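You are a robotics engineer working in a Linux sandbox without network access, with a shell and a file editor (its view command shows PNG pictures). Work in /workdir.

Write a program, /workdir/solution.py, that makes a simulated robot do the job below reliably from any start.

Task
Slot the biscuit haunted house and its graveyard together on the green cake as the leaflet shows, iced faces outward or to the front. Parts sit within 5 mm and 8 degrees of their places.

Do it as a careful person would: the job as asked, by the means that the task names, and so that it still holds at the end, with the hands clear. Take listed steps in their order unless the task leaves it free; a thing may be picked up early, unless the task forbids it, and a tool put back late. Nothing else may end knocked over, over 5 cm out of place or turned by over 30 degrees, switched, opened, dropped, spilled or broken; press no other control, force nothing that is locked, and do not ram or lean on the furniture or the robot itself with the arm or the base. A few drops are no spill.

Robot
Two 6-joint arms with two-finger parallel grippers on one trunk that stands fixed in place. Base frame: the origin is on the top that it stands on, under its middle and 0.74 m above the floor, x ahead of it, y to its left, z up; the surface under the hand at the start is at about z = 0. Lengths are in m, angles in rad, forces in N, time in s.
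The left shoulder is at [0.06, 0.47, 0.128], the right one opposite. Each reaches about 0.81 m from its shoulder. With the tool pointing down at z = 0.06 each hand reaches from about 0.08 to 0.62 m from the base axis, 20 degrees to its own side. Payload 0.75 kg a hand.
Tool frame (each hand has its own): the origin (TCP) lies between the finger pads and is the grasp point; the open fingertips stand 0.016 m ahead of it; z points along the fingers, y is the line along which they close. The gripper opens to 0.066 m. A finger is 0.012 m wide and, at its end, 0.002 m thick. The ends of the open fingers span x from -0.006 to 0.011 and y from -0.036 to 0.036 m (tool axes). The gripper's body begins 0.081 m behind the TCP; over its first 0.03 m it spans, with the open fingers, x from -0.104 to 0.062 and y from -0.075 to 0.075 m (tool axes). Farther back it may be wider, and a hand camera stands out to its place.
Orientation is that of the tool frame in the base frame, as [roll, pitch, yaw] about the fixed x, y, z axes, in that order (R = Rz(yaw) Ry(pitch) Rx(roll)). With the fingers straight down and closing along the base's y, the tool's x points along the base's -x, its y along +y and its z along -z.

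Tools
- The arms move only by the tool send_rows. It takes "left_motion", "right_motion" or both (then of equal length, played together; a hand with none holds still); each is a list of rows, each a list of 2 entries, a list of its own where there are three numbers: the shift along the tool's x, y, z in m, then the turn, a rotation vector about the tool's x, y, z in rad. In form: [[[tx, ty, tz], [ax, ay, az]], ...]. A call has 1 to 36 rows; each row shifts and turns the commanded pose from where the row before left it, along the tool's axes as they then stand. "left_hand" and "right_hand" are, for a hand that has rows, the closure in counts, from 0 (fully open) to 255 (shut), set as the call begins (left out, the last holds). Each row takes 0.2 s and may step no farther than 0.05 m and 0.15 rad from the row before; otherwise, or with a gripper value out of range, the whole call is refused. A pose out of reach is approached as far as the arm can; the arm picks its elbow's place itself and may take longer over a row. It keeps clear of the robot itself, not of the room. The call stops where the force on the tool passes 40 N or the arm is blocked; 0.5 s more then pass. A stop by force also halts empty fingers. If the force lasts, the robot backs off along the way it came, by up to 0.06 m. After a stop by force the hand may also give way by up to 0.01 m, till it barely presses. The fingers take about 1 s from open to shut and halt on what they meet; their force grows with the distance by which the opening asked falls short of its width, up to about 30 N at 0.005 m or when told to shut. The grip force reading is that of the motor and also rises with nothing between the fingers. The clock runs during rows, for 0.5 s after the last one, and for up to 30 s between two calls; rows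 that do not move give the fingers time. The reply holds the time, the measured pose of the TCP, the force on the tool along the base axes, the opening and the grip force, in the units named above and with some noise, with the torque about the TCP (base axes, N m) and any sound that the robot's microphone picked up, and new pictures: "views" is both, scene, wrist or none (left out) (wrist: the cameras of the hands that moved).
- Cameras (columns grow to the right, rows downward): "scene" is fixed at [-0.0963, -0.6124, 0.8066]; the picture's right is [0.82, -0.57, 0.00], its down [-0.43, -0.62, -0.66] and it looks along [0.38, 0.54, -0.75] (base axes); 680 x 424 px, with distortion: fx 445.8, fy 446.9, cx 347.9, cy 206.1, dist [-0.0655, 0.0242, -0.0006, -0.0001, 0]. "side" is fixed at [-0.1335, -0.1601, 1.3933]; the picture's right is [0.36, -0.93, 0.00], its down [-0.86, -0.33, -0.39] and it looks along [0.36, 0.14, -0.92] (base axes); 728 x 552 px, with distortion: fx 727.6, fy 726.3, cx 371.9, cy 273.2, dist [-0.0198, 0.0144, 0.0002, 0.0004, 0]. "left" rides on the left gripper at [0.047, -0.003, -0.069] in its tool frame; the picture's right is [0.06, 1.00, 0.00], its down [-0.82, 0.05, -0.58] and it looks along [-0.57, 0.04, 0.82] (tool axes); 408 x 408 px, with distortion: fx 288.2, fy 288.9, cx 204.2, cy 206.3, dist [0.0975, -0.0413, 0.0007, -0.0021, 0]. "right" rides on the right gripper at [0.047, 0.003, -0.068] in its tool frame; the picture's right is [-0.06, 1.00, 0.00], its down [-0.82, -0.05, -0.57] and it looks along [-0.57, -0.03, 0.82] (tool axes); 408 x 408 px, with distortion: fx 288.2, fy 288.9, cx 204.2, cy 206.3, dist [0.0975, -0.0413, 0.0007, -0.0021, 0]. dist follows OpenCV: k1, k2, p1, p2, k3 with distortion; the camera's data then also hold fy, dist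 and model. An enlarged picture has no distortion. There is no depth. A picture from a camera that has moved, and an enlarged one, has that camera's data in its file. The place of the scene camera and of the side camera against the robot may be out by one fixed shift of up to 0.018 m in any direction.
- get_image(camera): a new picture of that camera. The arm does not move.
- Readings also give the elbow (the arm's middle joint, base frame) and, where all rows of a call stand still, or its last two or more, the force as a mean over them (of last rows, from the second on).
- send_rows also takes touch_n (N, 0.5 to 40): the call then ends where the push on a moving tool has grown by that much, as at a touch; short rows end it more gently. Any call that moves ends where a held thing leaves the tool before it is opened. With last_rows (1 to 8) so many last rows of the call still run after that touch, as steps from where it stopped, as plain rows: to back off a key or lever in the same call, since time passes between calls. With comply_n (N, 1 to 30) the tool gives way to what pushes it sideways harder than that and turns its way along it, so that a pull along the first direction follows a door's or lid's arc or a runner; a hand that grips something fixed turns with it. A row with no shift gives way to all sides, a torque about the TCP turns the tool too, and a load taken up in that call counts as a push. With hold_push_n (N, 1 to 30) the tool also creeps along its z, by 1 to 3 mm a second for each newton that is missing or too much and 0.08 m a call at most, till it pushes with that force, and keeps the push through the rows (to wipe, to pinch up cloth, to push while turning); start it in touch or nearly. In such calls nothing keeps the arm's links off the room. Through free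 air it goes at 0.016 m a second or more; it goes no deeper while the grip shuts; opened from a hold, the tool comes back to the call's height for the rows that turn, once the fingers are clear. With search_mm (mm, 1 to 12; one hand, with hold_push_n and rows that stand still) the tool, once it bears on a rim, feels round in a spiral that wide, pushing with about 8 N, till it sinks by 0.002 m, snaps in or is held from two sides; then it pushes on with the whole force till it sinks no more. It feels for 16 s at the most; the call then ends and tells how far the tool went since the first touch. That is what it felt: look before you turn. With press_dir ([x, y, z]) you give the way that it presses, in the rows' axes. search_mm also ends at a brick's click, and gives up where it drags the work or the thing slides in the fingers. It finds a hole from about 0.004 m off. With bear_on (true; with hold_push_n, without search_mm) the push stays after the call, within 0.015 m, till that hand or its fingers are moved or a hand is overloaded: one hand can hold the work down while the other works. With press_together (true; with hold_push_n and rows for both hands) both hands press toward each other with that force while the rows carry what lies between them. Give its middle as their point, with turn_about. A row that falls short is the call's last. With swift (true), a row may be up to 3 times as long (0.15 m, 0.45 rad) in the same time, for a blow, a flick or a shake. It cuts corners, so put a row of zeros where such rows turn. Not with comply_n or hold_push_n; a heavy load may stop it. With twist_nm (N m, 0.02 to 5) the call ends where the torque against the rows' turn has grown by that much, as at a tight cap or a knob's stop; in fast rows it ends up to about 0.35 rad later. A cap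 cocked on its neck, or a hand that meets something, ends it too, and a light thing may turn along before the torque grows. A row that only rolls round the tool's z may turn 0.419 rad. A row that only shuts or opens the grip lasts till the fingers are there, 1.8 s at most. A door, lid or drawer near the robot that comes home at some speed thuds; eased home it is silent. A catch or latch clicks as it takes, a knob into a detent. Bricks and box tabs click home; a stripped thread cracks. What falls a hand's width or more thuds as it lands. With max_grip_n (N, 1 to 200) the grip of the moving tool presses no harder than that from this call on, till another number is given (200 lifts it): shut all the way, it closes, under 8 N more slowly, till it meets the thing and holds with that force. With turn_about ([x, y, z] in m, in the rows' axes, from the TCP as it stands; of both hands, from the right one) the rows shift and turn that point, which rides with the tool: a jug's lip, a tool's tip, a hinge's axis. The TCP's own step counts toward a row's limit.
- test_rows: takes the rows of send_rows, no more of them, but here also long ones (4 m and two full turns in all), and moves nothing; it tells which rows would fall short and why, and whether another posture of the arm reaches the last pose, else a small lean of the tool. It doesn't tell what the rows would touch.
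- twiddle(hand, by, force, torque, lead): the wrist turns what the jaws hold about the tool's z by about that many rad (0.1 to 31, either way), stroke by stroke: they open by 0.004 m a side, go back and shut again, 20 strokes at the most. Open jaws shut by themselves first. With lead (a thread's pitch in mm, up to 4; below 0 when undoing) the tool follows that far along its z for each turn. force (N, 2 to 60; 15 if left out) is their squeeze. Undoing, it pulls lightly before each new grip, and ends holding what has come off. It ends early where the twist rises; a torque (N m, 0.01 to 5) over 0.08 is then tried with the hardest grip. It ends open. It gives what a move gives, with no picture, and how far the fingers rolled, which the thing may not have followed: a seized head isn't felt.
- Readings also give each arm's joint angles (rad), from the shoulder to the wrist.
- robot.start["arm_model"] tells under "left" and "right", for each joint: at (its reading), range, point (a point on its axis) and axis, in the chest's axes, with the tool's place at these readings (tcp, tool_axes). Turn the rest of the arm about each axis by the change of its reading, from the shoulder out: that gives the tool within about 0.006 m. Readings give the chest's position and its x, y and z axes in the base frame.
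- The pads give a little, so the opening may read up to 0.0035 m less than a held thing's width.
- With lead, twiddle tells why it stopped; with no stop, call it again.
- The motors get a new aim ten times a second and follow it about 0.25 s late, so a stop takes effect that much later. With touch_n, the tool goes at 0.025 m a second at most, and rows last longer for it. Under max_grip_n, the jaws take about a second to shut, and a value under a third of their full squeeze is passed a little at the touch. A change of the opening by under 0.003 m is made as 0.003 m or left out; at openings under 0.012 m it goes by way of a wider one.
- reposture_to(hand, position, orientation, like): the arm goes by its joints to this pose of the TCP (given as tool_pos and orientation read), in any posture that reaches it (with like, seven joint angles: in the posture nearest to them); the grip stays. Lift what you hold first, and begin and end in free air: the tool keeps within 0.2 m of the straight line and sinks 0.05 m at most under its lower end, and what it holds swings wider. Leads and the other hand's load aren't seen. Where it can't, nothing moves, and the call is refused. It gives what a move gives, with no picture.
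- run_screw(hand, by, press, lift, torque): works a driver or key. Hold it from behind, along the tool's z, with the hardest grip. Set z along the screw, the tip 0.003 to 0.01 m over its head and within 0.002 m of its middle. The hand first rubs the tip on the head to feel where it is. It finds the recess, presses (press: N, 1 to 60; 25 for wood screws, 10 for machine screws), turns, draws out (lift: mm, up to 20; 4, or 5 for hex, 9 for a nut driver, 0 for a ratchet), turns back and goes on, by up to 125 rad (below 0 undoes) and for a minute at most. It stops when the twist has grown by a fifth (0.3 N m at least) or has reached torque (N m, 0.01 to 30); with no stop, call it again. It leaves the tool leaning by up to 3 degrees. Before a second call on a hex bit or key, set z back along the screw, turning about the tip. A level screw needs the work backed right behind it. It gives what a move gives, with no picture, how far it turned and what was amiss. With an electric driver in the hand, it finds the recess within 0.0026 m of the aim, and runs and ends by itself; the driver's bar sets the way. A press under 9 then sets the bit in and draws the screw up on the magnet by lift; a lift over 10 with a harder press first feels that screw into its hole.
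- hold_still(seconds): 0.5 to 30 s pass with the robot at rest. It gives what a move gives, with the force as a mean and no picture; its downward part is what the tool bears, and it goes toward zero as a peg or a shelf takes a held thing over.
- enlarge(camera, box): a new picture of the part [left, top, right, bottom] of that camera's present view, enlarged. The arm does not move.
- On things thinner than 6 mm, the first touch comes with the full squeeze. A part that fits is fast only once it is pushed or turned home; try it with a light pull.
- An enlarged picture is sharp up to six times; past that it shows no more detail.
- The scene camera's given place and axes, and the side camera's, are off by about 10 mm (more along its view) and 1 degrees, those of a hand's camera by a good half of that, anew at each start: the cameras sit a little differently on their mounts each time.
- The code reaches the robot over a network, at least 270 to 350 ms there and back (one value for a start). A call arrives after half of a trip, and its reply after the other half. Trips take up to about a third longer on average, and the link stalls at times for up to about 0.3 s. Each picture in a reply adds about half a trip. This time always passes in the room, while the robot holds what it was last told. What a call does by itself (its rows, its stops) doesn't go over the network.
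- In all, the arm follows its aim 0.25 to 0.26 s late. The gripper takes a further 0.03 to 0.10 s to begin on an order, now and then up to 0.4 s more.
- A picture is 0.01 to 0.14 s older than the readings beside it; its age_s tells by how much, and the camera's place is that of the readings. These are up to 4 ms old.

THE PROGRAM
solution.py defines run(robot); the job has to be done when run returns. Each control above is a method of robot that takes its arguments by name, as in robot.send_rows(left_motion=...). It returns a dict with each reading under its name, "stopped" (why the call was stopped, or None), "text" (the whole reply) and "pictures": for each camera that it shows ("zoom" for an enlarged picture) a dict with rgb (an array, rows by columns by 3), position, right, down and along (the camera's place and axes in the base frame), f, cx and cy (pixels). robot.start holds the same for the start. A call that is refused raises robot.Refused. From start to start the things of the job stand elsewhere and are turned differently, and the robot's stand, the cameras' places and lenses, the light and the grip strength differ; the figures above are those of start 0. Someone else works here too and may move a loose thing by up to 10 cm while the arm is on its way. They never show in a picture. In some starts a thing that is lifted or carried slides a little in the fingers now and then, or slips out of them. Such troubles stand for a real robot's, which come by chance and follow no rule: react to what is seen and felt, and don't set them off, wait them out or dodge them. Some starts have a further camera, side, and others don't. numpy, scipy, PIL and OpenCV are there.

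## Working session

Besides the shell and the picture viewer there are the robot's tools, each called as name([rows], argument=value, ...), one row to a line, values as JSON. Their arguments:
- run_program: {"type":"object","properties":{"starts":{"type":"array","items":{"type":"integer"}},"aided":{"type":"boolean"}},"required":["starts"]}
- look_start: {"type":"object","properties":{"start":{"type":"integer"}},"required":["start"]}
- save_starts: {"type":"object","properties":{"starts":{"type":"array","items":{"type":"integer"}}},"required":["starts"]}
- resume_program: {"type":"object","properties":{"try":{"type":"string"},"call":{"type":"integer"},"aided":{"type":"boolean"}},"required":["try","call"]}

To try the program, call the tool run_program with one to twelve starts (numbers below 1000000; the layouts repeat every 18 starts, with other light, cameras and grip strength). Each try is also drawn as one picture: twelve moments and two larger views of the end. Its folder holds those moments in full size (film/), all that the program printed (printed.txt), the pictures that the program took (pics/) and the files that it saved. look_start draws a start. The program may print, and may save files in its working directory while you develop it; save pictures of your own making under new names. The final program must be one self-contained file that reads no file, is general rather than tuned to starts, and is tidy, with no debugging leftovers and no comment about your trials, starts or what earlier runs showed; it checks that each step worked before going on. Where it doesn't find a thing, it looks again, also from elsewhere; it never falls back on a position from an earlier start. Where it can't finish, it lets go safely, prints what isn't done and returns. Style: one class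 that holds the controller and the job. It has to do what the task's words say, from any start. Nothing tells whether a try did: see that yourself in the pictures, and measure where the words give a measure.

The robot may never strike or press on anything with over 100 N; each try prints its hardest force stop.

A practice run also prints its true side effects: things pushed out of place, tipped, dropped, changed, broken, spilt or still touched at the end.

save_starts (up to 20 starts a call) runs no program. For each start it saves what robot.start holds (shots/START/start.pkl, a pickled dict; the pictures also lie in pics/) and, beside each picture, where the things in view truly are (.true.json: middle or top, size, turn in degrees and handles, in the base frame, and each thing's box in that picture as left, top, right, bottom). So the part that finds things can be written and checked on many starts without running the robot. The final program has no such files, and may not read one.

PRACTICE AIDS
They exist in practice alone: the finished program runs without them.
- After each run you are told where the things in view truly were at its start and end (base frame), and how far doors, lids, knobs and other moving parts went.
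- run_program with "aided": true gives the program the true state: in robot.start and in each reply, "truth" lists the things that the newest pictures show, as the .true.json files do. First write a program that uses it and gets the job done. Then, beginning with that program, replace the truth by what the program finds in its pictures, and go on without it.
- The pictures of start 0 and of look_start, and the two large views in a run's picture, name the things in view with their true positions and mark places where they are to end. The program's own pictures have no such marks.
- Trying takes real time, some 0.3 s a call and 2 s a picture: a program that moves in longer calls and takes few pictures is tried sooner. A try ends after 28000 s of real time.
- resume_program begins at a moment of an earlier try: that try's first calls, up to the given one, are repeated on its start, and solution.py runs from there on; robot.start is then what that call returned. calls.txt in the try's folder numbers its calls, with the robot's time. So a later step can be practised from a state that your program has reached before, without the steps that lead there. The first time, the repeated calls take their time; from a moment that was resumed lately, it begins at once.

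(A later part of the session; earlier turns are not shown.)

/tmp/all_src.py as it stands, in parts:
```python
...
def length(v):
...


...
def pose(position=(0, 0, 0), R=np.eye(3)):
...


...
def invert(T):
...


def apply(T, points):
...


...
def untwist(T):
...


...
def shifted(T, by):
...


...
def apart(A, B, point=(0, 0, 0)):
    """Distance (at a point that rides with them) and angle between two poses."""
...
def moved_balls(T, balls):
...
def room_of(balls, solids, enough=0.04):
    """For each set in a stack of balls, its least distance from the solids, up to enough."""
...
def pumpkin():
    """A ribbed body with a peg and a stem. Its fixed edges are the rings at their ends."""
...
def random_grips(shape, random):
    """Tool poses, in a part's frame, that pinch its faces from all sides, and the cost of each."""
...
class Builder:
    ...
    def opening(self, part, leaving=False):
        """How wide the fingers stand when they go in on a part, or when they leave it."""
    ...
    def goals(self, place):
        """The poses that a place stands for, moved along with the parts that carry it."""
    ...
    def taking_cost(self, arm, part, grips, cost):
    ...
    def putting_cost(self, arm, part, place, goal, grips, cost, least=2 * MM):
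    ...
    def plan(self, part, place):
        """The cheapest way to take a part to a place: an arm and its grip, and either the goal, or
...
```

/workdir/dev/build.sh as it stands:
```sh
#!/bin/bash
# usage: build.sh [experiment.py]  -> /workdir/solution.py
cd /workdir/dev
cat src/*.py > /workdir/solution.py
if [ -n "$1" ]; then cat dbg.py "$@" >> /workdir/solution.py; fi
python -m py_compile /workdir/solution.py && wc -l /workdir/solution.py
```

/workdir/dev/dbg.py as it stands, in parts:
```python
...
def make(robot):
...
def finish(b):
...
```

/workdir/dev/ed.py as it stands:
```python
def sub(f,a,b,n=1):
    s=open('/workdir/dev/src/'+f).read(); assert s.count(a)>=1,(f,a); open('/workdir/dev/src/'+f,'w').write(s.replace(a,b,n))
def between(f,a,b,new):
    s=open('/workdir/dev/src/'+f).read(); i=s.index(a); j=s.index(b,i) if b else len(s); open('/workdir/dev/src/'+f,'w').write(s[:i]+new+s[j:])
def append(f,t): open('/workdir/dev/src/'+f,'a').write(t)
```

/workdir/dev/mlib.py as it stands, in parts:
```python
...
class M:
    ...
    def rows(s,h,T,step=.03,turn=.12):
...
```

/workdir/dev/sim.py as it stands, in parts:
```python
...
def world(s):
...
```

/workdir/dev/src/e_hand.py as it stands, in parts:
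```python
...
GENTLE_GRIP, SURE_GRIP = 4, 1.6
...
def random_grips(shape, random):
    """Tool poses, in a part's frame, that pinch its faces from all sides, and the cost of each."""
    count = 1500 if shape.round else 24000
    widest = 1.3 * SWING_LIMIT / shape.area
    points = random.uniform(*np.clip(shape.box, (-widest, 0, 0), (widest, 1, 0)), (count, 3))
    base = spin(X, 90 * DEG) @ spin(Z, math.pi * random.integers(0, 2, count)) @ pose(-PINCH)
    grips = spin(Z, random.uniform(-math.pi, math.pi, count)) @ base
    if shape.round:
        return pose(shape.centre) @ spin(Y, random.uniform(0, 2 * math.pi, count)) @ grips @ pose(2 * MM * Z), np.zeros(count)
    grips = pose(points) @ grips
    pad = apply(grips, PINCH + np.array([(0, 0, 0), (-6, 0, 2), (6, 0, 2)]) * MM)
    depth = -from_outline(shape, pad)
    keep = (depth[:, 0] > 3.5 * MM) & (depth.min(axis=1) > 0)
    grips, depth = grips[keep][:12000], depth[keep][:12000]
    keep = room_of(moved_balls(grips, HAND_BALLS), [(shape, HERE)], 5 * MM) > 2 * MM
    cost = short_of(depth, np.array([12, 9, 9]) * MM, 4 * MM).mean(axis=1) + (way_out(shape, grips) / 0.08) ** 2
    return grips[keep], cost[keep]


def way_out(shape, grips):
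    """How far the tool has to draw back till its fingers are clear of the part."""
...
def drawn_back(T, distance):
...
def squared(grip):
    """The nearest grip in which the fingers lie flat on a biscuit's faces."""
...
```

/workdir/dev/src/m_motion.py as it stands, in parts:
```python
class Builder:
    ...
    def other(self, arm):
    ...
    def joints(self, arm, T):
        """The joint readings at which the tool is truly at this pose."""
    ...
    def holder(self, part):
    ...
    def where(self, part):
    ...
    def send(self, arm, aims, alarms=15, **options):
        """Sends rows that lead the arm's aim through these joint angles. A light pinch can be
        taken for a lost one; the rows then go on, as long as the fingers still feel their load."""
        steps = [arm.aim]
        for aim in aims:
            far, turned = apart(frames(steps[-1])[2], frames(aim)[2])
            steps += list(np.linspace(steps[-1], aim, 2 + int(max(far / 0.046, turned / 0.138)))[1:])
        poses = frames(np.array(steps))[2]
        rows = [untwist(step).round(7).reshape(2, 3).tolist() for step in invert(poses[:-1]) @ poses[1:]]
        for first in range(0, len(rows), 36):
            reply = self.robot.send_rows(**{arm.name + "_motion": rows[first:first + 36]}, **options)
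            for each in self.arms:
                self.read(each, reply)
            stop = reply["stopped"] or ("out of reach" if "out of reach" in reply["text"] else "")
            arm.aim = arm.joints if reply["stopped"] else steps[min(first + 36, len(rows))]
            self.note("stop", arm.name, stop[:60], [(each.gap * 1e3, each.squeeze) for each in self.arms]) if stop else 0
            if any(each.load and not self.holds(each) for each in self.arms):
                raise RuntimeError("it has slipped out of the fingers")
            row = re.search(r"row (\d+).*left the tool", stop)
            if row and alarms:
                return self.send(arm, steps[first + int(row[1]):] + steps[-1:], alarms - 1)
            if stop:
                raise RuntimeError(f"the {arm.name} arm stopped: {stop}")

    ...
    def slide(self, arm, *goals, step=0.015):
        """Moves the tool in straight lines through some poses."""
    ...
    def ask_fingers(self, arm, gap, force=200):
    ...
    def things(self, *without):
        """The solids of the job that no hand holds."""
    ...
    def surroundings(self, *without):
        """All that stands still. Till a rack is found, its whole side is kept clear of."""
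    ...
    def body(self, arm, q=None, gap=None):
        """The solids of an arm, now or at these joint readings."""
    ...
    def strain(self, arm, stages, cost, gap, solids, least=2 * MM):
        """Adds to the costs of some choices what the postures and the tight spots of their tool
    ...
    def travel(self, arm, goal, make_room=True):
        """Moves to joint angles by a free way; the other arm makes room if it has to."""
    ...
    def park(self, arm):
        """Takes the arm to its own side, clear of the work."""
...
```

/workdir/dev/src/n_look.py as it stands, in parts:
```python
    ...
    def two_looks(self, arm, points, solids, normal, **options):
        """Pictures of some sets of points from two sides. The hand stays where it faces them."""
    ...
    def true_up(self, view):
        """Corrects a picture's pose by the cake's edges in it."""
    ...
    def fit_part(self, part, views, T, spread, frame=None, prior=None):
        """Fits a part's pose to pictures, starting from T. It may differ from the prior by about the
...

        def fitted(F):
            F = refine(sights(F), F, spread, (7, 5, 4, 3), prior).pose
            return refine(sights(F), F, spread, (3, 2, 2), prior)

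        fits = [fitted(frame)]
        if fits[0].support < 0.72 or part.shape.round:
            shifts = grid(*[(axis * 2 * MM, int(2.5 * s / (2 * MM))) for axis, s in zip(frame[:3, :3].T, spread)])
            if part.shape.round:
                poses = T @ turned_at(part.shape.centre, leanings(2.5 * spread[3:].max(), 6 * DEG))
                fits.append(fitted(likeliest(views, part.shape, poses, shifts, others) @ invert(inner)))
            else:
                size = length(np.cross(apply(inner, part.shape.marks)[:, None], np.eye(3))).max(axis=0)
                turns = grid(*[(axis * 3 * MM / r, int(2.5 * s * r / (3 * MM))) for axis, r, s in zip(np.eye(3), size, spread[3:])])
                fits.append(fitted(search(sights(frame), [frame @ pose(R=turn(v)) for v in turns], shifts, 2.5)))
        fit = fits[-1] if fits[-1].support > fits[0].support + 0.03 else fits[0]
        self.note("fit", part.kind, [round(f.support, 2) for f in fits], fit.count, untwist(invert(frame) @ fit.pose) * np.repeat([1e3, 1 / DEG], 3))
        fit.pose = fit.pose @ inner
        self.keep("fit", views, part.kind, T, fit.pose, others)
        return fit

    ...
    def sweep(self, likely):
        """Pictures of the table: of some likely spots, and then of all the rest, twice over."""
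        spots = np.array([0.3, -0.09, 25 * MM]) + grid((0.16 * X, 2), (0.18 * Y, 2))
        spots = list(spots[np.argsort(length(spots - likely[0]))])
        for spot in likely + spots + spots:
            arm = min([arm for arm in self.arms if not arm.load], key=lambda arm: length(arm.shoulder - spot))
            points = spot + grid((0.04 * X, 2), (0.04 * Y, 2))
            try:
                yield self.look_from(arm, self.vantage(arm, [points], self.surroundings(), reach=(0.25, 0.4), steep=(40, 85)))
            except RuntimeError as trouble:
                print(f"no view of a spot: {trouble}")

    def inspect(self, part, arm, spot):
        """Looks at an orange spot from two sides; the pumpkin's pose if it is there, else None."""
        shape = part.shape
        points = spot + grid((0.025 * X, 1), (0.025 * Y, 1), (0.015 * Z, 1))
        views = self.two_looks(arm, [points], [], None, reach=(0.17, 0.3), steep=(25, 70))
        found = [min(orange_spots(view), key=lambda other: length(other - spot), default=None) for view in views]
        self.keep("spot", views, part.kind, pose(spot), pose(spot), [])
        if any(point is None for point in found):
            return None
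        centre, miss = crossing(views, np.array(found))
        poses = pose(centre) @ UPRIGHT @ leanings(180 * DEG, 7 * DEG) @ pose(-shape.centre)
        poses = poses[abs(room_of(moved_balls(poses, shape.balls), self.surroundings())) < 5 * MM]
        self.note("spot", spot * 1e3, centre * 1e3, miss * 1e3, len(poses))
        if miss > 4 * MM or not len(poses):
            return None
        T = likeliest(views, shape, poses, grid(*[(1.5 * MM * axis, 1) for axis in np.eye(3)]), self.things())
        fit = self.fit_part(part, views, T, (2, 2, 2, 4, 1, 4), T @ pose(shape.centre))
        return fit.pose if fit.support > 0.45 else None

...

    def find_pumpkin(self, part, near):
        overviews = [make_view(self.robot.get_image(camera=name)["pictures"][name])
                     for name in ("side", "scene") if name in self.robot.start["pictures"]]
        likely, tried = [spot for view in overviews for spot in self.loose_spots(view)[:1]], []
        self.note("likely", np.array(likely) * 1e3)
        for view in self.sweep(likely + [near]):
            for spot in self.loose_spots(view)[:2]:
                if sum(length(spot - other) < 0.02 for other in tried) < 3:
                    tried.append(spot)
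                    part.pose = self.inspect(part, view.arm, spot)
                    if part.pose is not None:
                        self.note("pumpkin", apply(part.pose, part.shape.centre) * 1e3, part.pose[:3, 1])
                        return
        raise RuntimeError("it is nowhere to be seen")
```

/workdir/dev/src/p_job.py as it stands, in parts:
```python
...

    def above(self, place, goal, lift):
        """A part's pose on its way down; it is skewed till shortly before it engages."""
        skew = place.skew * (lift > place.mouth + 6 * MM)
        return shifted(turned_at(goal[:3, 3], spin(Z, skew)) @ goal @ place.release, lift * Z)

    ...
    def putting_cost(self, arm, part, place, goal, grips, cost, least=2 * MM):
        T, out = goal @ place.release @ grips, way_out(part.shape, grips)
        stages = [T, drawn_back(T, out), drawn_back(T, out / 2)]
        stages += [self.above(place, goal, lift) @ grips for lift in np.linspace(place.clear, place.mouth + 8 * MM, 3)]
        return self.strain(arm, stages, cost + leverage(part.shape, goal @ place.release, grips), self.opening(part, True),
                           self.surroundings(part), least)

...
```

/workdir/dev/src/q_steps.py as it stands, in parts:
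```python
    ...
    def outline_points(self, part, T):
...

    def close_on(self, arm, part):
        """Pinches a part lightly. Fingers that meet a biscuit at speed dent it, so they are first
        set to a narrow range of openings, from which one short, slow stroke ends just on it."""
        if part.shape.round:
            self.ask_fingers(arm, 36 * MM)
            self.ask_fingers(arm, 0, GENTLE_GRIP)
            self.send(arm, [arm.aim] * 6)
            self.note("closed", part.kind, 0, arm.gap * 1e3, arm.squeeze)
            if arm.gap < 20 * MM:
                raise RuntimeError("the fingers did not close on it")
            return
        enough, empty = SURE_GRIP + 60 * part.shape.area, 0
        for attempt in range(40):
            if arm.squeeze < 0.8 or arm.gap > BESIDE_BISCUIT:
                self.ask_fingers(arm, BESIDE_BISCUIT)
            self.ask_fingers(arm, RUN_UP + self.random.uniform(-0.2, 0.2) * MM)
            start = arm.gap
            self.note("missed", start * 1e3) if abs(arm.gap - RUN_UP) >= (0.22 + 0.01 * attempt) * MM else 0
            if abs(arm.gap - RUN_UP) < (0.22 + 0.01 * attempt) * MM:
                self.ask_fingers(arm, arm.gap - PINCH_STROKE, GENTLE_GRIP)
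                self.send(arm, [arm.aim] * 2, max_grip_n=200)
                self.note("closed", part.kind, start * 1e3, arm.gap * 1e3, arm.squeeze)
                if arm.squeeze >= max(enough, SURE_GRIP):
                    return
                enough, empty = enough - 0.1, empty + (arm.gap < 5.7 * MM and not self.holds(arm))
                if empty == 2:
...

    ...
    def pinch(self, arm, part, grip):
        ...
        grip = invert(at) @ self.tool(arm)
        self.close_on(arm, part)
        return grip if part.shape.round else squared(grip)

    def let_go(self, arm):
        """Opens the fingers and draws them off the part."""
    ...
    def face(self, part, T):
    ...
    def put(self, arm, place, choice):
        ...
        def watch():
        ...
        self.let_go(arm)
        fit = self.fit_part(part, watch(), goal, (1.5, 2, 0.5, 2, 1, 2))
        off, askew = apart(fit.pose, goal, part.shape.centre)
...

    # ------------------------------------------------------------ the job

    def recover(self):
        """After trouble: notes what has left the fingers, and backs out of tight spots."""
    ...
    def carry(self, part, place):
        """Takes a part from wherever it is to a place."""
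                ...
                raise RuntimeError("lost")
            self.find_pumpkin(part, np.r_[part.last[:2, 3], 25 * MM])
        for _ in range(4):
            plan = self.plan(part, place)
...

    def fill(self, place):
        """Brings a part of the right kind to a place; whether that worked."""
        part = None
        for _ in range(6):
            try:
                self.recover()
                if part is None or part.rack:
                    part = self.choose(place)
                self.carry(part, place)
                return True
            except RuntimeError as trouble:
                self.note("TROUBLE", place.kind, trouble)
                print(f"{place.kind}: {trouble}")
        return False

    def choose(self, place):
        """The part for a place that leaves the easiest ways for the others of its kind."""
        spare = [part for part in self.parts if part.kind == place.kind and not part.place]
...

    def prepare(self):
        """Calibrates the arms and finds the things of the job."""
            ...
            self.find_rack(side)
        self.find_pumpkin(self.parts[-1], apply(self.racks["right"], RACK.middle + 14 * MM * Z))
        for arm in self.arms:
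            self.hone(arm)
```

```bash
cd /workdir/dev; python - <<'E'
from ed import *
sub('e_hand.py','@ grips @ pose(2 * MM * Z)','@ grips @ pose(3 * MM * Z)')
between('q_steps.py','    def close_on(self, arm, part):','        enough, empty =','''    def close_on_round(self, arm, part):
        """Shuts the fingers gently on the pumpkin. If the other hand holds it off their middle,
        one finger meets it first; the other hand then has to give way."""
        self.ask_fingers(arm, 36 * MM)
        for force in (GENTLE_GRIP, 6, 6):
            self.ask_fingers(arm, 0, force)
            self.send(arm, [arm.aim] * 6)
            self.note("closed", part.kind, force, arm.gap * 1e3, arm.squeeze)
            if 20 * MM < arm.gap < 28.5 * MM:
                return self.ask_fingers(arm, 0, GENTLE_GRIP)
            if self.holder(part):
                self.ask_fingers(self.holder(part), 0, 1)
        raise RuntimeError("the fingers did not close on it")

    def close_on(self, arm, part):
        """Pinches a biscuit lightly. Fingers that meet it at speed dent it, so they are first
        set to a narrow range of openings, from which one short, slow stroke ends just on it."""
''')
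sub('q_steps.py','''        self.close_on(arm, part)
        return grip if part.shape.round else squared(grip)
''','''        if part.shape.round:
            self.close_on_round(arm, part)
            return grip
        self.close_on(arm, part)
        return squared(grip)
''')
between('q_steps.py','''        fit = self.fit_part(part, watch(), goal, (1.5, 2, 0.5, 2, 1, 2))''','''    # ------------------------------------------------------------ the job''','''        if not self.sits(part, goal, watch()):
            views = self.two_looks(self.other(arm), [self.outline_points(part, goal)], self.body(arm), self.face(part, goal))
            if not self.sits(part, goal, [self.true_up(view) for view in views]):
                raise RuntimeError("it does not sit right")
        part.place = place

    def sits(self, part, goal, views):
        """Measures a part that has been let go; whether it is at its goal."""
        fit = self.fit_part(part, views, goal, (1.5, 2, 0.5, 2, 1, 2))
        off, askew = apart(fit.pose, goal, part.shape.centre)
        self.note("PLACED", part.kind, fit.support, untwist(invert(goal) @ fit.pose) * np.repeat([1e3, 1 / DEG], 3))
        part.pose = fit.pose
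        return fit.support > 0.45 and off < 3.5 * MM and askew < 5 * DEG

    def set_down(self, arm):
        """Lays a load that cannot be placed on a free spot of the table, as flat as the hand allows."""
        shape, count = arm.load.shape, 4000
        T = pose(self.random.uniform((0.1, -0.5, 0), (0.5, 0.5, 0), (count, 3)), Rotation.random(count, self.random).as_matrix())
        balls = moved_balls(T, shape.balls)
        T[:, 2, 3] = 4 * MM - (balls[..., 2] - balls[..., 3]).min(axis=1)
        cost = np.where(room_of(moved_balls(T, shape.balls), self.things()) > 0.03, 100 * apply(T, shape.centre)[:, 2], np.inf)
        low = T @ arm.grip
        stages = [low, shifted(low, 0.05 * Z), drawn_back(low, way_out(shape, arm.grip))]
        cost = self.strain(arm, stages, cost, self.opening(arm.load), self.surroundings())
        if not np.isfinite(cost.min()):
            raise RuntimeError("there is no room to lay it down")
        self.travel(arm, self.joints(arm, stages[1][cost.argmin()]))
        self.slide(arm, low[cost.argmin()], step=6 * MM)
        part = arm.load
        self.let_go(arm)
        part.last, part.pose = part.pose, None

''')
between('q_steps.py','    def fill(self, place):','    def choose(self, place):','''    def fill(self, place):
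        """Brings a part of the right kind to a place; whether that worked."""
        part = None
        for _ in range(6):
            try:
                self.recover()
                if part is None or part.rack:
                    part = self.choose(place)
                self.carry(part, place)
                return True
            except RuntimeError as trouble:
                self.note("TROUBLE", place.kind, trouble)
                print(f"{place.kind}: {trouble}")
        self.free_hands()
        return False

''')
append('q_steps.py','''
    def free_hands(self):
        """Lets go of everything safely and takes both arms away from the work."""
        for arm in self.arms * 3:
            try:
                self.recover()
                if arm.load:
                    self.set_down(arm)
                self.park(arm)
            except RuntimeError as trouble:
                print(f"clearing the {arm.name} hand: {trouble}")

    def build(self):
        """Does the job in the leaflet's order and tells what is left undone."""
        try:
            self.prepare()
            for place in LEAFLET:
                self.note("=====", place.kind)
                if all(part.place for part in self.parts if part.kind in place.on):
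                    self.fill(place)
        except RuntimeError as trouble:
            print(f"cannot begin: {trouble}")
        self.free_hands()
        undone = [part.kind for part in self.parts if not part.place]
        print("Not in place: " + ", ".join(undone) if undone else "The house and its graveyard are built.")
''')
sub('q_steps.py','''        self.find_pumpkin(self.parts[-1], apply(self.racks["right"], RACK.middle + 14 * MM * Z))
''','''        pumpkin = self.parts[-1]
        pumpkin.last = self.racks["right"] @ pose(RACK.middle)
        self.find_pumpkin(pumpkin)
''')
sub('q_steps.py','''            self.find_pumpkin(part, np.r_[part.last[:2, 3], 25 * MM])
''','''            self.find_pumpkin(part)
            if part.pose is None:
                raise RuntimeError("it is nowhere to be seen")
''')
sub('n_look.py','''    def find_pumpkin(self, part, near):
''','''    def find_pumpkin(self, part):
        """Looks for the pumpkin where the fixed cameras see orange, where it last was, and all over."""
''')
sub('n_look.py','self.sweep(likely + [near])','self.sweep(likely + [np.r_[part.last[:2, 3], 25 * MM]])')
sub('n_look.py','''        raise RuntimeError("it is nowhere to be seen")
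''','')
sub('n_look.py',''', and then of all the rest, twice over."""''',''', and then of all the rest."""''')
between('n_look.py','''        spots = list(spots[np.argsort''','''            arm = min([arm''','''        for spot in likely + list(spots[np.argsort(length(spots - likely[-1]))]):
''')
sub('n_look.py','''                    tried.append(spot)
                    part.pose = self.inspect(part, view.arm, spot)
''','''                    tried.append(spot)
                    part.pose = self.inspect(part, view.arm, spot)
''')
sub('n_look.py','''        views = self.two_looks(arm, [points], [], None, reach=(0.17, 0.3), steep=(25, 70))
''','''        try:
            views = self.two_looks(arm, [points], [], None, reach=(0.17, 0.3), steep=(25, 70))
        except RuntimeError:
            return None
''')
sub('m_motion.py','''            reply = self.robot.send_rows(**{arm.name + "_motion": rows[first:first + 36]}, **options)
''','''            try:
                reply = self.robot.send_rows(**{arm.name + "_motion": rows[first:first + 36]}, **options)
            except self.robot.Refused as refusal:
                raise RuntimeError(f"the {arm.name} arm refused: {refusal}") from refusal
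''')
E
cat > x5.py <<'E'
def run(robot):
    b = make(robot)
    try: b.build()
    except Exception: traceback.print_exc(file=_LOG); print(traceback.format_exc()[-600:])
    finish(b)
E
cat t4.py; ./build.sh x5.py
```

```text
from sim import *
kinds=sys.argv[1].split(',')
for s in map(int,sys.argv[2:]):
    b=world(s);print('layout',s,b.cake[:2,3])
    for place in LEAFLET:
        t=time.time()
        if place.kind in kinds or kinds==['all']:
            part=b.choose(place);pl=b.plan(part,place)
            ang=lambda G:round(math.degrees(math.atan2(G[0,2],-G[1,2])))
            if np.isfinite(pl.cost): print(f'  {part.kind:13s}{pl.arm.name:6s}{pl.cost:5.1f}',(apply(pl.grip,PINCH)[:2]*1e3).round(),ang(pl.grip),*(['HAND',(apply(pl.second,PINCH)[:2]*1e3).round(),ang(pl.second),pl.meeting[:3,3]] if pl.meeting is not None else []),f'{time.time()-t:.1f}s')
            else: print('  ',part.kind,'FAIL')
        else: part=[p for p in b.parts if p.kind==place.kind and not p.place][0]
        part.pose=b.cake@place.poses[0];part.place=place;part.rack=None
1876 /workdir/solution.py
```

```bash
cd /workdir/dev; (timeout 560 python t4.py all 0 1 2 3 4 5 6 7 8 > /tmp/p1.txt 2>&1 &  timeout 560 python t4.py all 9 10 11 12 13 14 15 16 17 > /tmp/p2.txt 2>&1; wait); cat /tmp/p1.txt /tmp/p2.txt | awk '/^layout/{printf "\n%s: ",$2;next}{s=substr($0,3,4) ":" substr($0,16,1) int(substr($0,22,5)); if($0~/HAND/) s=s "H"; if($0~/FAIL/) s=substr($0,4,6) "FAIL"; printf "%s ",s}'
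```

```text
0: plai:r0 hous:l0 side:l0 side:r14H bat :r2 roof:r1 roof:r0 spli:l8H poin:l7H grav:l8H grav:l3 grav:l9H pump:r1 ghos:l2 fenc:l3 fenc:r1 
1: plai:r0 hous:l0 side:l0 side:l0 bat :r8H roof:r9H roof:r3 spli:l2 poin:l2 grav:l0 grav:l0 grav:l0 pump:r1 ghos:l3 fenc:l3 fenc:r1 
2: plai:l0 hous:l0 side:l0 side:l0 bat :l0 roof:r9H roof:l1 spli:l1 poin:l2 grav:l0 grav:l0 grav:l0 pump:r2 ghos:l13H fenc:l2 fenc:r2 
3: plai:r0 hous:l0 side:l0 side:l1 bat :r3 roof:r9H roof:r1 spli:l3 poin:l2 grav:l11H grav:l14H grav:l2 pump:r1 ghos:l13H fenc:l3 fenc:r1 
4: plai:r0 hous:l0 side:l0 side:l1 bat :l4 roof:r9H roof:r3 spli:l2 poin:l1 grav:l0 grav:l0 grav:l1 pump:r1 ghos:l2 fenc:l2 fenc:r1 
5: plai:r0 hous:l0 side:l0 side wFAIL bat :r3 roof:r9H roof:r1 spli:l8 poin:l4 grav:l2 grav:l0 grav:l0 pump:r1 ghos:l2 fenc:l4 fenc:r1 
6: plai:r0 hous:l0 side:l0 side:l0 bat :l4 roof:r9H roof:r4 spli:l2 poin:l1 grav:l0 grav:l11H grav:l0 pump:r1 ghos:l2 fenc:l2 fenc:r1 
7: plai:r0 hous:l0 side:l0 side:l4 bat :r4 roof:r9H roof:r1 spli:l4 poin:l2 grav:l12H grav:l0 grav:l0 pump:r1 ghos:l3 fenc:r10H fenc:r1 
8: plai:l0 hous:l0 side:l0 side:l0 bat :l1 roof:r9H roof:l1 spli:l1 poin:l1 grav:l0 grav:l0 grav:l0 pump:r8H ghos:l3 fenc:l1 fenc:r2 
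9: plai:r0 hous:l0 side:l0 side wFAIL bat :r5 roof:r3 roof:r1 spli:l8H poin:l7H grav:l8H grav:l0 grav:l0 pump:r1 ghos:l2 fenc:l5 fenc:r1 
10: plai:r0 hous:l0 side:l0 side:l2 bat :r2 roof:r2 roof:r0 spli:l9H poin:l7H grav:l12H grav:l0 grav:l0 pump:r1 ghos:l2 fenc:r9H fenc:r1 
11: plai:r0 hous:l0 side:l0 side:l0 bat :l3 roof:r9H roof:r5 spli:l2 poin:l2 grav:l0 grav:l0 grav:l0 pump:r1 ghos:l2 fenc:l2 fenc:r1 
12: plai:r0 hous:l0 side:l0 side:l1 bat :r8H roof:r8H roof:r2 spli:l2 poin:l2 grav:l0 grav:l11H grav:l0 pump:l1 ghos:l13H fenc:l3 fenc:r1 
13: plai:l1 hous:l0 side:l0 side:l0 bat :l0 roof:r9H roof:l0 spli:l1 poin:l2 grav:l0 grav:l0 grav:l0 pump:r2 ghos:l3 fenc:l1 fenc:r2 
14: plai:r0 hous:l0 side:l0 side:l0 bat :l2 roof:r9H roof:l2 spli:l1 poin:l2 grav:l0 grav:l0 grav:l0 pump:r1 ghos:l13H fenc:l2 fenc:r1 
15: plai:r6H hous:l0 side:l0 side:l0 bat :l2 roof:r9H roof:l1 spli:l1 poin:l2 grav:l1 grav:l0 grav:l0 pump:l2 ghos:l13H fenc:l1 fenc:r2 
16: plai:l1 hous:l0 side:l0 side:l0 bat :l0 roof:r9H roof:l1 spli:l1 poin:l2 grav:l0 grav:l0 grav:l0 pump:r12H ghos:l3 fenc:l2 fenc:r2 
17: plai:r0 hous:l0 side:l0 side:l1 bat :r3 roof:r9H roof:r0 spli:l2 poin:l3 grav:l0 grav:l0 grav:l0 pump:r1 ghos:l2 fenc:r10H fenc:r1 
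```

```bash
cd /workdir/dev; cat > t12.py <<'E'
from sim import *
for s in map(int,sys.argv[1:]):
    b=world(s);print('layout',s,b.cake[:2,3])
    for place in LEAFLET[:3]:
        part=[p for p in b.parts if p.kind==place.kind and not p.place][0]
        part.pose=b.cake@place.poses[0];part.place=place;part.rack=None
    place=LEAFLET[3];part=[p for p in b.parts if p.kind==place.kind and not p.place][0]
    grips,q=random_grips(part.shape,b.random);goal=b.goals(place)[0]
    for arm in b.arms:
        t=b.taking_cost(arm,part,grips,q);p=b.putting_cost(arm,part,place,goal,grips,q)
        print(arm.name,len(grips),'take',np.isfinite(t).sum(),t.min(),'put',np.isfinite(p).sum(),p.min(),'both',(t+p).min())
        for k in np.argsort(p)[:3]: print('   ',(apply(grips[k],PINCH)[:2]*1e3).round(),round(math.degrees(math.atan2(grips[k][0,2],-grips[k][1,2]))),p[k],b.joints(arm,goal@grips[k]))
    print([round(b.plan(part,place).cost,1) for _ in range(6)])
E
python t12.py 5 9 0
```

```text
layout 5 [0.37 0.06]
left 11143 take 2228 0.18787668528888576 put 0 inf both inf
    [ 6. 22.] 89 inf [-1.35  0.9   1.55  1.73  1.41 -2.46]
    [-22.  67.] 60 inf [-1.35  0.59  1.58  1.22  1.12  1.11]
    [ 5. 60.] 6 inf [-0.99  0.73  0.96  0.08  1.41 -1.  ]
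right 11143 take 0 inf put 24 2.4202454277516585 both inf
    [10. 76.] 20 2.4202454277516585 [ 1.09  0.75  0.89 -0.31  1.34  1.14]
    [18. 74.] 22 2.538336311384123 [ 1.09  0.76  0.9  -0.34  1.32  1.15]
    [ 6. 72.] 17 2.66440681889788 [ 1.09  0.76  0.87 -0.27  1.37  1.12]
[inf, inf, inf, inf, inf, inf]
layout 9 [0.4  0.06]
left 11143 take 2523 0.18787668528888576 put 0 inf both inf
    [ 6. 22.] 89 inf [-1.3   0.94  1.47  1.76  1.37 -2.42]
    [-22.  67.] 60 inf [-1.3   0.63  1.5   1.23  1.09  1.17]
    [ 5. 60.] 6 inf [-0.95  0.85  0.73  0.08  1.51 -0.96]
right 11143 take 0 inf put 10 3.494084752288216 both inf
    [10. 76.] 20 3.494084752288216 [ 1.04  0.79  0.82 -0.3   1.36  1.08]
    [18. 74.] 22 3.5525504360238602 [ 1.04  0.79  0.83 -0.33  1.33  1.09]
    [16. 70.] 22 4.587213848751114 [ 1.05  0.79  0.86 -0.35  1.31  1.11]
[inf, inf, np.float64(11.8), np.float64(12.6), np.float64(13.9), inf]
layout 0 [0.38 0.04]
left 11143 take 2462 0.18787668528888576 put 0 inf both inf
    [ 6. 22.] 89 inf [-1.33  0.98  1.37  1.72  1.39 -2.36]
    [-22.  67.] 60 inf [-1.34  0.68  1.4   1.19  1.14  1.2 ]
    [ 5. 60.] 6 inf [-1.    0.93  0.58  0.08  1.58 -0.99]
right 11143 take 26 2.2397996302264835 put 73 1.0374443233842747 both inf
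    [ 9. 68.] 15 1.0374443233842747 [ 1.02  0.7   0.99 -0.23  1.31  1.06]
    [ 9. 70.] 14 1.1519603561675513 [ 1.01  0.71  0.98 -0.22  1.33  1.05]
    [12. 60.] 15 1.4794561789454674 [ 1.01  0.72  0.99 -0.22  1.3   1.06]
[np.float64(9.5), np.float64(15.2), np.float64(15.2), np.float64(12.8), np.float64(9.9), np.float64(11.4)]
```

```bash
cd /workdir/dev; grep -n "self.above(" src/*.py | cut -c1-170; sed -i 's/self\.above(place, goal/self.above(arm, place, goal/g' src/*.py; python - <<'E'
from ed import *
sub('p_job.py','''    def above(self, place, goal, lift):
        """A part's pose on its way down; it is skewed till shortly before it engages."""
        skew = place.skew * (lift > place.mouth + 6 * MM)''','''    def above(self, arm, place, goal, lift):
        """A part's pose on its way down; it is skewed toward the arm till shortly before it engages."""
        skew = -arm.side * place.skew * (lift > place.mouth + 6 * MM)''')
E
python t12.py 5 9 0 10 7 | grep -v "^    "
```

```text
src/p_job.py:37:        stages += [self.above(place, goal, lift) @ grips for lift in np.linspace(place.clear, place.mouth + 8 * MM, 3)]
src/q_steps.py:127:        mouth = self.above(place, goal, place.mouth + 3 * MM)
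src/q_steps.py:147:            return self.above(place, goal, lift) @ arm.grip
layout 5 [0.37 0.06]
left 11143 take 2228 0.18787668528888576 put 109 0.6295421057404453 both 1.1176977574858427
right 11143 take 0 inf put 24 2.4202454277516585 both inf
[np.float64(1.0), np.float64(0.5), np.float64(0.9), np.float64(0.6), np.float64(0.5), np.float64(0.8)]
layout 9 [0.4  0.06]
left 11143 take 2523 0.18787668528888576 put 29 1.9788184659802424 both 2.4855319105749434
right 11143 take 0 inf put 10 3.494084752288216 both inf
[np.float64(1.9), np.float64(1.8), np.float64(2.6), np.float64(2.0), np.float64(2.7), np.float64(2.6)]
layout 0 [0.38 0.04]
left 11143 take 2462 0.18787668528888576 put 13 2.857738415074548 both 3.7306434858672612
right 11143 take 26 2.2397996302264835 put 73 1.0374443233842747 both inf
[np.float64(3.3), np.float64(3.8), np.float64(3.5), np.float64(4.1), np.float64(4.2), np.float64(4.8)]
layout 10 [0.32 0.05]
left 11143 take 2301 0.18787668528888576 put 136 0.5627032665436265 both 0.9361987096207791
right 11143 take 0 inf put 171 0.44110232551069295 both inf
[np.float64(0.9), np.float64(0.5), np.float64(0.5), np.float64(0.6), np.float64(0.4), np.float64(0.4)]
layout 7 [0.36 0.07]
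left 11143 take 2168 0.18787668528888576 put 127 0.5745137383547705 both 1.0343834830160703
right 11143 take 0 inf put 24 2.4106568721282224 both inf
[np.float64(1.0), np.float64(0.5), np.float64(0.6), np.float64(0.6), np.float64(0.4), np.float64(0.5)]
```

```bash
cd /workdir/dev; ./build.sh x5.py
```

```text
1876 /workdir/solution.py
```

run_program(starts=[54,57,59,63,66,70])

```text
start 54: the program ran to its end; ended at 2657 s after 1011 calls; force stops 0; side effects: none; picture: runs/045_start54/film.png
truly, at the start (base frame, m): gingerbread house front middle [0.432, 0.345, 0.078], turned -91.0 degrees; gingerbread side wall middle [0.283, 0.41, 0.047], turned -91.0 degrees; gingerbread side wall middle [0.281, 0.286, 0.047], turned -91.0 degrees; split tree biscuit middle [0.358, 0.406, 0.057], turned -91.0 degrees; pointed tree biscuit middle [0.356, 0.286, 0.055], turned -91.0 degrees; ghost biscuit middle [0.21, 0.257, 0.041], turned -91.0 degrees; gravestone biscuit middle [0.214, 0.445, 0.035], turned -91.0 degrees; gravestone biscuit middle [0.213, 0.383, 0.035], turned -91.0 degrees; gravestone biscuit middle [0.212, 0.321, 0.035], turned -91.0 degrees; plain gingerbread gable middle [0.45, -0.32, 0.078], turned -90.0 degrees; bat biscuit middle [0.285, -0.32, 0.041], turned -90.0 degrees; roof biscuit middle [0.34, -0.32, 0.053], turned -90.0 degrees; roof biscuit middle [0.395, -0.32, 0.053], turned -90.0 degrees; sugar pumpkin middle [0.304, -0.503, 0.023], turned -19.0 degrees; fence biscuit middle [0.23, -0.235, 0.032], turned -90.0 degrees; fence biscuit middle [0.23, -0.328, 0.032], turned -90.0 degrees
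truly, at the end (base frame, m): gingerbread house front middle [0.33, 0.045, 0.078], turned -90.0 degrees; gingerbread side wall middle [0.38, 0.093, 0.047], turned -180.0 degrees; gingerbread side wall middle [0.38, -0.003, 0.047], turned 0.0 degrees; split tree biscuit middle [0.392, -0.1, 0.057], turned -90.0 degrees; pointed tree biscuit middle [0.391, -0.1, 0.071], turned -180.0 degrees; ghost biscuit middle [0.21, 0.257, 0.041], turned -91.0 degrees; gravestone biscuit middle [0.31, -0.122, 0.035], turned -90.0 degrees; gravestone biscuit middle [0.31, -0.062, 0.035], turned -91.0 degrees; gravestone biscuit middle [0.258, -0.095, 0.035], turned -89.0 degrees; plain gingerbread gable middle [0.43, 0.045, 0.078], turned -90.0 degrees; bat biscuit middle [0.38, 0.045, 0.161], turned -180.0 degrees; roof biscuit middle [0.379, 0.084, 0.116], turned -180.0 degrees; roof biscuit middle [0.379, 0.006, 0.116], turned 0.0 degrees; sugar pumpkin middle [0.285, -0.005, 0.029], turned -57.0 degrees; fence biscuit middle [0.23, -0.235, 0.032], turned -90.0 degrees; fence biscuit middle [0.162, -0.321, 0.004], turned 67.0 degrees
gravestone: it has shifted in the fingers
gravestone: no grip takes it there
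gravestone: no grip takes it there
pumpkin: it is not to be seen in the fingers
pumpkin: it has shifted in the fingers
ghost: the left arm stopped: out of reach
ghost: the left arm stopped: out of reach
ghost: the left arm stopped: out of reach
ghost: the left arm stopped: out of reach
ghost: the left arm stopped: out of reach
ghost: the left arm stopped: out of reach
clearing the left hand: the left arm stopped: out of reach
clearing the left hand: the left arm stopped: out of reach
clearing the left hand: the left arm stopped: out of reach
fence: the left arm stopped: out of reach
fence: the left arm stopped: out of reach
fence: the left arm refused: row 1 steps farther than a row can; nothing moved
fence: the left arm refused: row 1 steps farther than a row can; nothing moved
fence: the left arm refused: row 1 steps farther than a row can; nothing moved
fence: the left arm refused: row 1 steps farther than a row can; nothing moved
clearing the left hand: the left arm refused: row 1 steps farther than a row can; nothing moved
clearing the left hand: the left arm refused: row 1 steps farther than a row can; nothing moved
clearing the left hand: the left arm refused: row 1 steps farther than a row can; nothing moved
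fence: the left arm refused: row 1 steps farther than a row can; nothing moved
fence: the left arm refused: row 1 steps farther than a row can; nothing moved
fence: the left arm refused: row 1 steps farther than a row can; nothing moved
fence: the left arm refused: row 1 steps farther than a row can; nothing moved
fence: the left arm refused: row 1 steps farther than a row can; nothing moved
fence: the left arm refused: row 1 steps farther than a row can; nothing moved
clearing the left hand: the left arm refused: row 1 steps farther than a row can; nothing moved
clearing the left hand: the left arm refused: row 1 steps farther than a row can; nothing moved
clearing the left hand: the left arm refused: row 1 steps farther than a row can; nothing moved
clearing the left hand: the left arm refused: row 1 steps farther than a row can; nothing moved
clearing the left hand: the left arm refused: row 1 steps farther than a row can; nothing moved
clearing the left hand: the left arm refused: row 1 steps farther than a row can; nothing moved
Not in place: ghost, fence, fence
calls 992 pics 170 robot s 2268 all s 2399 cpu 117

start 57: the program ran to its end; ended at 2533 s after 915 calls; force stops 0; side effects: none; picture: runs/045_start57/film.png
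truly, at the start (base frame, m): gingerbread house front middle [0.394, 0.355, 0.078], turned -104.0 degrees; gingerbread side wall middle [0.264, 0.452, 0.047], turned -104.0 degrees; gingerbread side wall middle [0.233, 0.332, 0.047], turned -104.0 degrees; split tree biscuit middle [0.336, 0.431, 0.057], turned -104.0 degrees; pointed tree biscuit middle [0.307, 0.315, 0.055], turned -104.0 degrees; ghost biscuit middle [0.158, 0.32, 0.041], turned -104.0 degrees; gravestone biscuit middle [0.204, 0.502, 0.035], turned -104.0 degrees; gravestone biscuit middle [0.189, 0.442, 0.035], turned -104.0 degrees; gravestone biscuit middle [0.174, 0.382, 0.035], turned -104.0 degrees; plain gingerbread gable middle [0.472, -0.3, 0.078], turned -87.0 degrees; bat biscuit middle [0.307, -0.308, 0.041], turned -87.0 degrees; roof biscuit middle [0.362, -0.305, 0.053], turned -87.0 degrees; roof biscuit middle [0.417, -0.303, 0.053], turned -87.0 degrees; sugar pumpkin middle [0.016, -0.194, 0.023], turned -13.0 degrees; fence biscuit middle [0.248, -0.226, 0.032], turned -87.0 degrees; fence biscuit middle [0.253, -0.319, 0.032], turned -87.0 degrees
truly, at the end (base frame, m): gingerbread house front middle [0.33, 0.095, 0.078], turned -90.0 degrees; gingerbread side wall middle [0.38, 0.143, 0.047], turned -180.0 degrees; gingerbread side wall middle [0.38, 0.047, 0.047], turned 0.0 degrees; split tree biscuit middle [0.392, -0.05, 0.057], turned -90.0 degrees; pointed tree biscuit middle [0.392, -0.05, 0.071], turned 0.0 degrees; ghost biscuit middle [0.288, 0.15, 0.041], turned -89.0 degrees; gravestone biscuit middle [0.258, -0.045, 0.035], turned -90.0 degrees; gravestone biscuit middle [0.189, 0.442, 0.035], turned -104.0 degrees; gravestone biscuit middle [0.31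, -0.012, 0.035], turned -89.0 degrees; plain gingerbread gable middle [0.43, 0.095, 0.078], turned -90.0 degrees; bat biscuit middle [0.38, 0.095, 0.161], turned 0.0 degrees; roof biscuit middle [0.38, 0.056, 0.116], turned 0.0 degrees; roof biscuit middle [0.38, 0.134, 0.116], turned 180.0 degrees; sugar pumpkin middle [0.286, 0.046, 0.029], turned -160.0 degrees; fence biscuit middle [0.246, 0.158, 0.032], turned -90.0 degrees; fence biscuit middle [0.246, 0.032, 0.032], turned -90.0 degrees
gravestone: it does not go in
gravestone: it does not go in
gravestone: the left arm stopped: out of reach
gravestone: the left arm stopped: out of reach
gravestone: the left arm stopped: out of reach
gravestone: the left arm stopped: out of reach
gravestone: the left arm stopped: out of reach
gravestone: the left arm stopped: out of reach
pumpkin: it is not to be seen in the fingers
Not in place: gravestone
calls 915 pics 184 robot s 2145 all s 2233 cpu 89

start 59: the program ran to its end; ended at 2900 s after 1062 calls; force stops 0; side effects: none; picture: runs/045_start59/film.png
truly, at the start (base frame, m): gingerbread house front middle [0.469, 0.375, 0.078], turned -86.0 degrees; gingerbread side wall middle [0.315, 0.426, 0.047], turned -86.0 degrees; gingerbread side wall middle [0.324, 0.303, 0.047], turned -86.0 degrees; split tree biscuit middle [0.39, 0.43, 0.057], turned -86.0 degrees; pointed tree biscuit middle [0.399, 0.31, 0.055], turned -86.0 degrees; ghost biscuit middle [0.257, 0.268, 0.041], turned -86.0 degrees; gravestone biscuit middle [0.243, 0.455, 0.035], turned -86.0 degrees; gravestone biscuit middle [0.247, 0.393, 0.035], turned -86.0 degrees; gravestone biscuit middle [0.252, 0.332, 0.035], turned -86.0 degrees; plain gingerbread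 gable middle [0.431, -0.323, 0.078], turned -87.0 degrees; bat biscuit middle [0.266, -0.332, 0.041], turned -87.0 degrees; roof biscuit middle [0.321, -0.329, 0.053], turned -87.0 degrees; roof biscuit middle [0.376, -0.326, 0.053], turned -87.0 degrees; sugar pumpkin middle [0.562, -0.306, 0.023], turned 15.0 degrees; fence biscuit middle [0.206, -0.25, 0.032], turned -87.0 degrees; fence biscuit middle [0.211, -0.343, 0.032], turned -87.0 degrees
truly, at the end (base frame, m): gingerbread house front middle [0.33, 0.045, 0.078], turned -90.0 degrees; gingerbread side wall middle [0.38, 0.093, 0.047], turned 180.0 degrees; gingerbread side wall middle [0.38, -0.003, 0.047], turned 0.0 degrees; split tree biscuit middle [0.392, -0.099, 0.057], turned -90.0 degrees; pointed tree biscuit middle [0.392, -0.1, 0.071], turned 0.0 degrees; ghost biscuit middle [0.288, 0.1, 0.041], turned -90.0 degrees; gravestone biscuit middle [0.258, -0.094, 0.035], turned -90.0 degrees; gravestone biscuit middle [0.31, -0.121, 0.035], turned -90.0 degrees; gravestone biscuit middle [0.31, -0.061, 0.035], turned -90.0 degrees; plain gingerbread gable middle [0.43, 0.045, 0.078], turned -90.0 degrees; bat biscuit middle [0.38, 0.045, 0.161], turned 180.0 degrees; roof biscuit middle [0.379, 0.084, 0.116], turned 180.0 degrees; roof biscuit middle [0.38, 0.005, 0.116], turned 0.0 degrees; sugar pumpkin middle [0.291, 0.029, 0.034], turned 159.0 degrees; fence biscuit middle [0.246, 0.108, 0.032], turned -90.0 degrees; fence biscuit middle [0.246, -0.018, 0.032], turned -90.0 degrees
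gravestone: it does not go in
gravestone: it has shifted in the fingers
pumpkin: it is not to be seen in the fingers
pumpkin: it is not to be seen in the fingers
pumpkin: it is not to be seen in the fingers
pumpkin: it has shifted in the fingers
pumpkin: it does not sit right
pumpkin: the fingers did not close on it
fence: it does not go in
Not in place: pumpkin
calls 1062 pics 208 robot s 2484 all s 2572 cpu 89

start 63: the program ran to its end; ended at 2441 s after 838 calls; force stops 1, the hardest at 43 N; side effects: none; picture: runs/045_start63/film.png
truly, at the start (base frame, m): gingerbread house front middle [0.449, 0.362, 0.078], turned -92.0 degrees; gingerbread side wall middle [0.301, 0.428, 0.047], turned -92.0 degrees; gingerbread side wall middle [0.297, 0.304, 0.047], turned -92.0 degrees; split tree biscuit middle [0.376, 0.424, 0.057], turned -92.0 degrees; pointed tree biscuit middle [0.372, 0.304, 0.055], turned -92.0 degrees; ghost biscuit middle [0.226, 0.276, 0.041], turned -92.0 degrees; gravestone biscuit middle [0.232, 0.464, 0.035], turned -92.0 degrees; gravestone biscuit middle [0.23, 0.402, 0.035], turned -92.0 degrees; gravestone biscuit middle [0.228, 0.34, 0.035], turned -92.0 degrees; plain gingerbread gable middle [0.401, -0.391, 0.078], turned -112.0 degrees; bat biscuit middle [0.249, -0.328, 0.041], turned -112.0 degrees; roof biscuit middle [0.3, -0.349, 0.053], turned -112.0 degrees; roof biscuit middle [0.351, -0.37, 0.053], turned -112.0 degrees; sugar pumpkin middle [0.164, -0.022, 0.023], turned -71.0 degrees; fence biscuit middle [0.23, -0.229, 0.032], turned -112.0 degrees; fence biscuit middle [0.195, -0.315, 0.032], turned -112.0 degrees
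truly, at the end (base frame, m): gingerbread house front middle [0.33, 0.045, 0.078], turned -90.0 degrees; gingerbread side wall middle [0.38, -0.003, 0.047], turned 0.0 degrees; gingerbread side wall middle [0.38, 0.093, 0.047], turned -180.0 degrees; split tree biscuit middle [0.392, -0.1, 0.057], turned -90.0 degrees; pointed tree biscuit middle [0.392, -0.099, 0.071], turned -180.0 degrees; ghost biscuit middle [0.226, 0.276, 0.041], turned -92.0 degrees; gravestone biscuit middle [0.258, -0.095, 0.035], turned -90.0 degrees; gravestone biscuit middle [0.31, -0.122, 0.035], turned -90.0 degrees; gravestone biscuit middle [0.31, -0.062, 0.035], turned -90.0 degrees; plain gingerbread gable middle [0.43, 0.045, 0.078], turned -90.0 degrees; bat biscuit middle [0.38, 0.045, 0.161], turned 0.0 degrees; roof biscuit middle [0.379, 0.084, 0.116], turned -180.0 degrees; roof biscuit middle [0.38, 0.005, 0.116], turned 0.0 degrees; sugar pumpkin middle [0.286, -0.005, 0.029], turned 112.0 degrees; fence biscuit middle [0.246, 0.108, 0.032], turned -90.0 degrees; fence biscuit middle [0.246, -0.018, 0.032], turned -90.0 degrees
gravestone: it has shifted in the fingers
ghost: the left arm stopped: out of reach
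ghost: the left arm stopped: out of reach
ghost: the left arm stopped: out of reach
ghost: the left arm stopped: out of reach
ghost: the left arm stopped: out of reach
ghost: the left arm stopped: out of reach
clearing the left hand: the left arm stopped: out of reach
clearing the left hand: the left arm stopped: out of reach
clearing the left hand: the left arm stopped: out of reach
fence: the left arm stopped: out of reach
fence: the left arm stopped: stopped in row 8 (left hand): the force on the tool passed its limit at 43 N (the readings are from after the stop); the commanded pose is now the measured one
Not in place: ghost
calls 838 pics 169 robot s 2108 all s 2203 cpu 96

start 66: the program ran to its end; ended at 2640 s after 998 calls; force stops 0; side effects: none; picture: runs/045_start66/film.png
truly, at the start (base frame, m): gingerbread house front middle [0.412, 0.385, 0.078], turned -97.0 degrees; gingerbread side wall middle [0.27, 0.463, 0.047], turned -97.0 degrees; gingerbread side wall middle [0.255, 0.34, 0.047], turned -97.0 degrees; split tree biscuit middle [0.344, 0.453, 0.057], turned -97.0 degrees; pointed tree biscuit middle [0.33, 0.334, 0.055], turned -97.0 degrees; ghost biscuit middle [0.183, 0.318, 0.041], turned -97.0 degrees; gravestone biscuit middle [0.204, 0.505, 0.035], turned -97.0 degrees; gravestone biscuit middle [0.197, 0.443, 0.035], turned -97.0 degrees; gravestone biscuit middle [0.19, 0.382, 0.035], turned -97.0 degrees; plain gingerbread gable middle [0.431, -0.301, 0.078], turned -82.0 degrees; bat biscuit middle [0.267, -0.324, 0.041], turned -82.0 degrees; roof biscuit middle [0.322, -0.316, 0.053], turned -82.0 degrees; roof biscuit middle [0.376, -0.309, 0.053], turned -82.0 degrees; sugar pumpkin middle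 [0.05, -0.143, 0.023], turned 106.0 degrees; fence biscuit middle [0.201, -0.248, 0.032], turned -82.0 degrees; fence biscuit middle [0.214, -0.34, 0.032], turned -82.0 degrees
truly, at the end (base frame, m): gingerbread house front middle [0.33, 0.095, 0.078], turned -90.0 degrees; gingerbread side wall middle [0.38, 0.047, 0.047], turned 0.0 degrees; gingerbread side wall middle [0.38, 0.143, 0.047], turned -180.0 degrees; split tree biscuit middle [0.392, -0.05, 0.057], turned -90.0 degrees; pointed tree biscuit middle [0.392, -0.05, 0.071], turned 0.0 degrees; ghost biscuit middle [0.288, 0.15, 0.041], turned -90.0 degrees; gravestone biscuit middle [0.258, -0.045, 0.035], turned -90.0 degrees; gravestone biscuit middle [0.31, -0.072, 0.035], turned -90.0 degrees; gravestone biscuit middle [0.31, -0.012, 0.035], turned -90.0 degrees; plain gingerbread gable middle [0.43, 0.095, 0.078], turned -90.0 degrees; bat biscuit middle [0.38, 0.094, 0.161], turned -180.0 degrees; roof biscuit middle [0.38, 0.055, 0.116], turned 0.0 degrees; roof biscuit middle [0.381, 0.134, 0.116], turned -180.0 degrees; sugar pumpkin middle [0.286, 0.045, 0.029], turned 37.0 degrees; fence biscuit middle [0.246, 0.158, 0.032], turned -90.0 degrees; fence biscuit middle [0.246, 0.032, 0.032], turned -90.0 degrees
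pumpkin: it is not to be seen in the fingers
fence: it is not to be seen in the fingers
The house and its graveyard are built.
calls 998 pics 192 robot s 2270 all s 2356 cpu 86

start 70: the program ran to its end; ended at 2119 s after 790 calls; force stops 0; side effects: none; picture: runs/045_start70/film.png
truly, at the start (base frame, m): gingerbread house front middle [0.433, 0.496, 0.078], turned -92.0 degrees; gingerbread side wall middle [0.286, 0.565, 0.047], turned -92.0 degrees; gingerbread side wall middle [0.281, 0.441, 0.047], turned -92.0 degrees; split tree biscuit middle [0.361, 0.56, 0.057], turned -92.0 degrees; pointed tree biscuit middle [0.356, 0.44, 0.055], turned -92.0 degrees; ghost biscuit middle [0.209, 0.414, 0.041], turned -92.0 degrees; gravestone biscuit middle [0.218, 0.602, 0.035], turned -92.0 degrees; gravestone biscuit middle [0.215, 0.54, 0.035], turned -92.0 degrees; gravestone biscuit middle [0.212, 0.478, 0.035], turned -92.0 degrees; plain gingerbread gable middle [0.431, -0.166, 0.078], turned -93.0 degrees; bat biscuit middle [0.266, -0.159, 0.041], turned -93.0 degrees; roof biscuit middle [0.321, -0.161, 0.053], turned -93.0 degrees; roof biscuit middle [0.376, -0.164, 0.053], turned -93.0 degrees; sugar pumpkin middle [0.319, -0.308, 0.012], turned 38.0 degrees; fence biscuit middle [0.215, -0.071, 0.032], turned -93.0 degrees; fence biscuit middle [0.211, -0.164, 0.032], turned -93.0 degrees
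truly, at the end (base frame, m): gingerbread house front middle [0.33, 0.195, 0.078], turned -90.0 degrees; gingerbread side wall middle [0.38, 0.147, 0.047], turned 0.0 degrees; gingerbread side wall middle [0.38, 0.243, 0.047], turned 180.0 degrees; split tree biscuit middle [0.392, 0.05, 0.057], turned -90.0 degrees; pointed tree biscuit middle [0.392, 0.05, 0.071], turned 0.0 degrees; ghost biscuit middle [0.209, 0.414, 0.041], turned -92.0 degrees; gravestone biscuit middle [0.31, 0.028, 0.035], turned -89.0 degrees; gravestone biscuit middle [0.31, 0.088, 0.035], turned -90.0 degrees; gravestone biscuit middle [0.258, 0.055, 0.035], turned -90.0 degrees; plain gingerbread gable middle [0.43, 0.195, 0.078], turned -90.0 degrees; bat biscuit middle [0.38, 0.194, 0.161], turned 0.0 degrees; roof biscuit middle [0.379, 0.234, 0.116], turned -180.0 degrees; roof biscuit middle [0.38, 0.155, 0.116], turned 0.0 degrees; sugar pumpkin middle [0.286, 0.144, 0.029], turned 176.0 degrees; fence biscuit middle [0.246, 0.258, 0.032], turned -90.0 degrees; fence biscuit middle [0.246, 0.132, 0.032], turned -90.0 degrees
pumpkin: it has shifted in the fingers
ghost: the left arm stopped: out of reach
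ghost: the left arm stopped: out of reach
ghost: the left arm stopped: out of reach
ghost: the left arm stopped: out of reach
ghost: the left arm stopped: out of reach
ghost: the left arm stopped: out of reach
Not in place: ghost
calls 790 pics 166 robot s 1771 all s 1847 cpu 78
```

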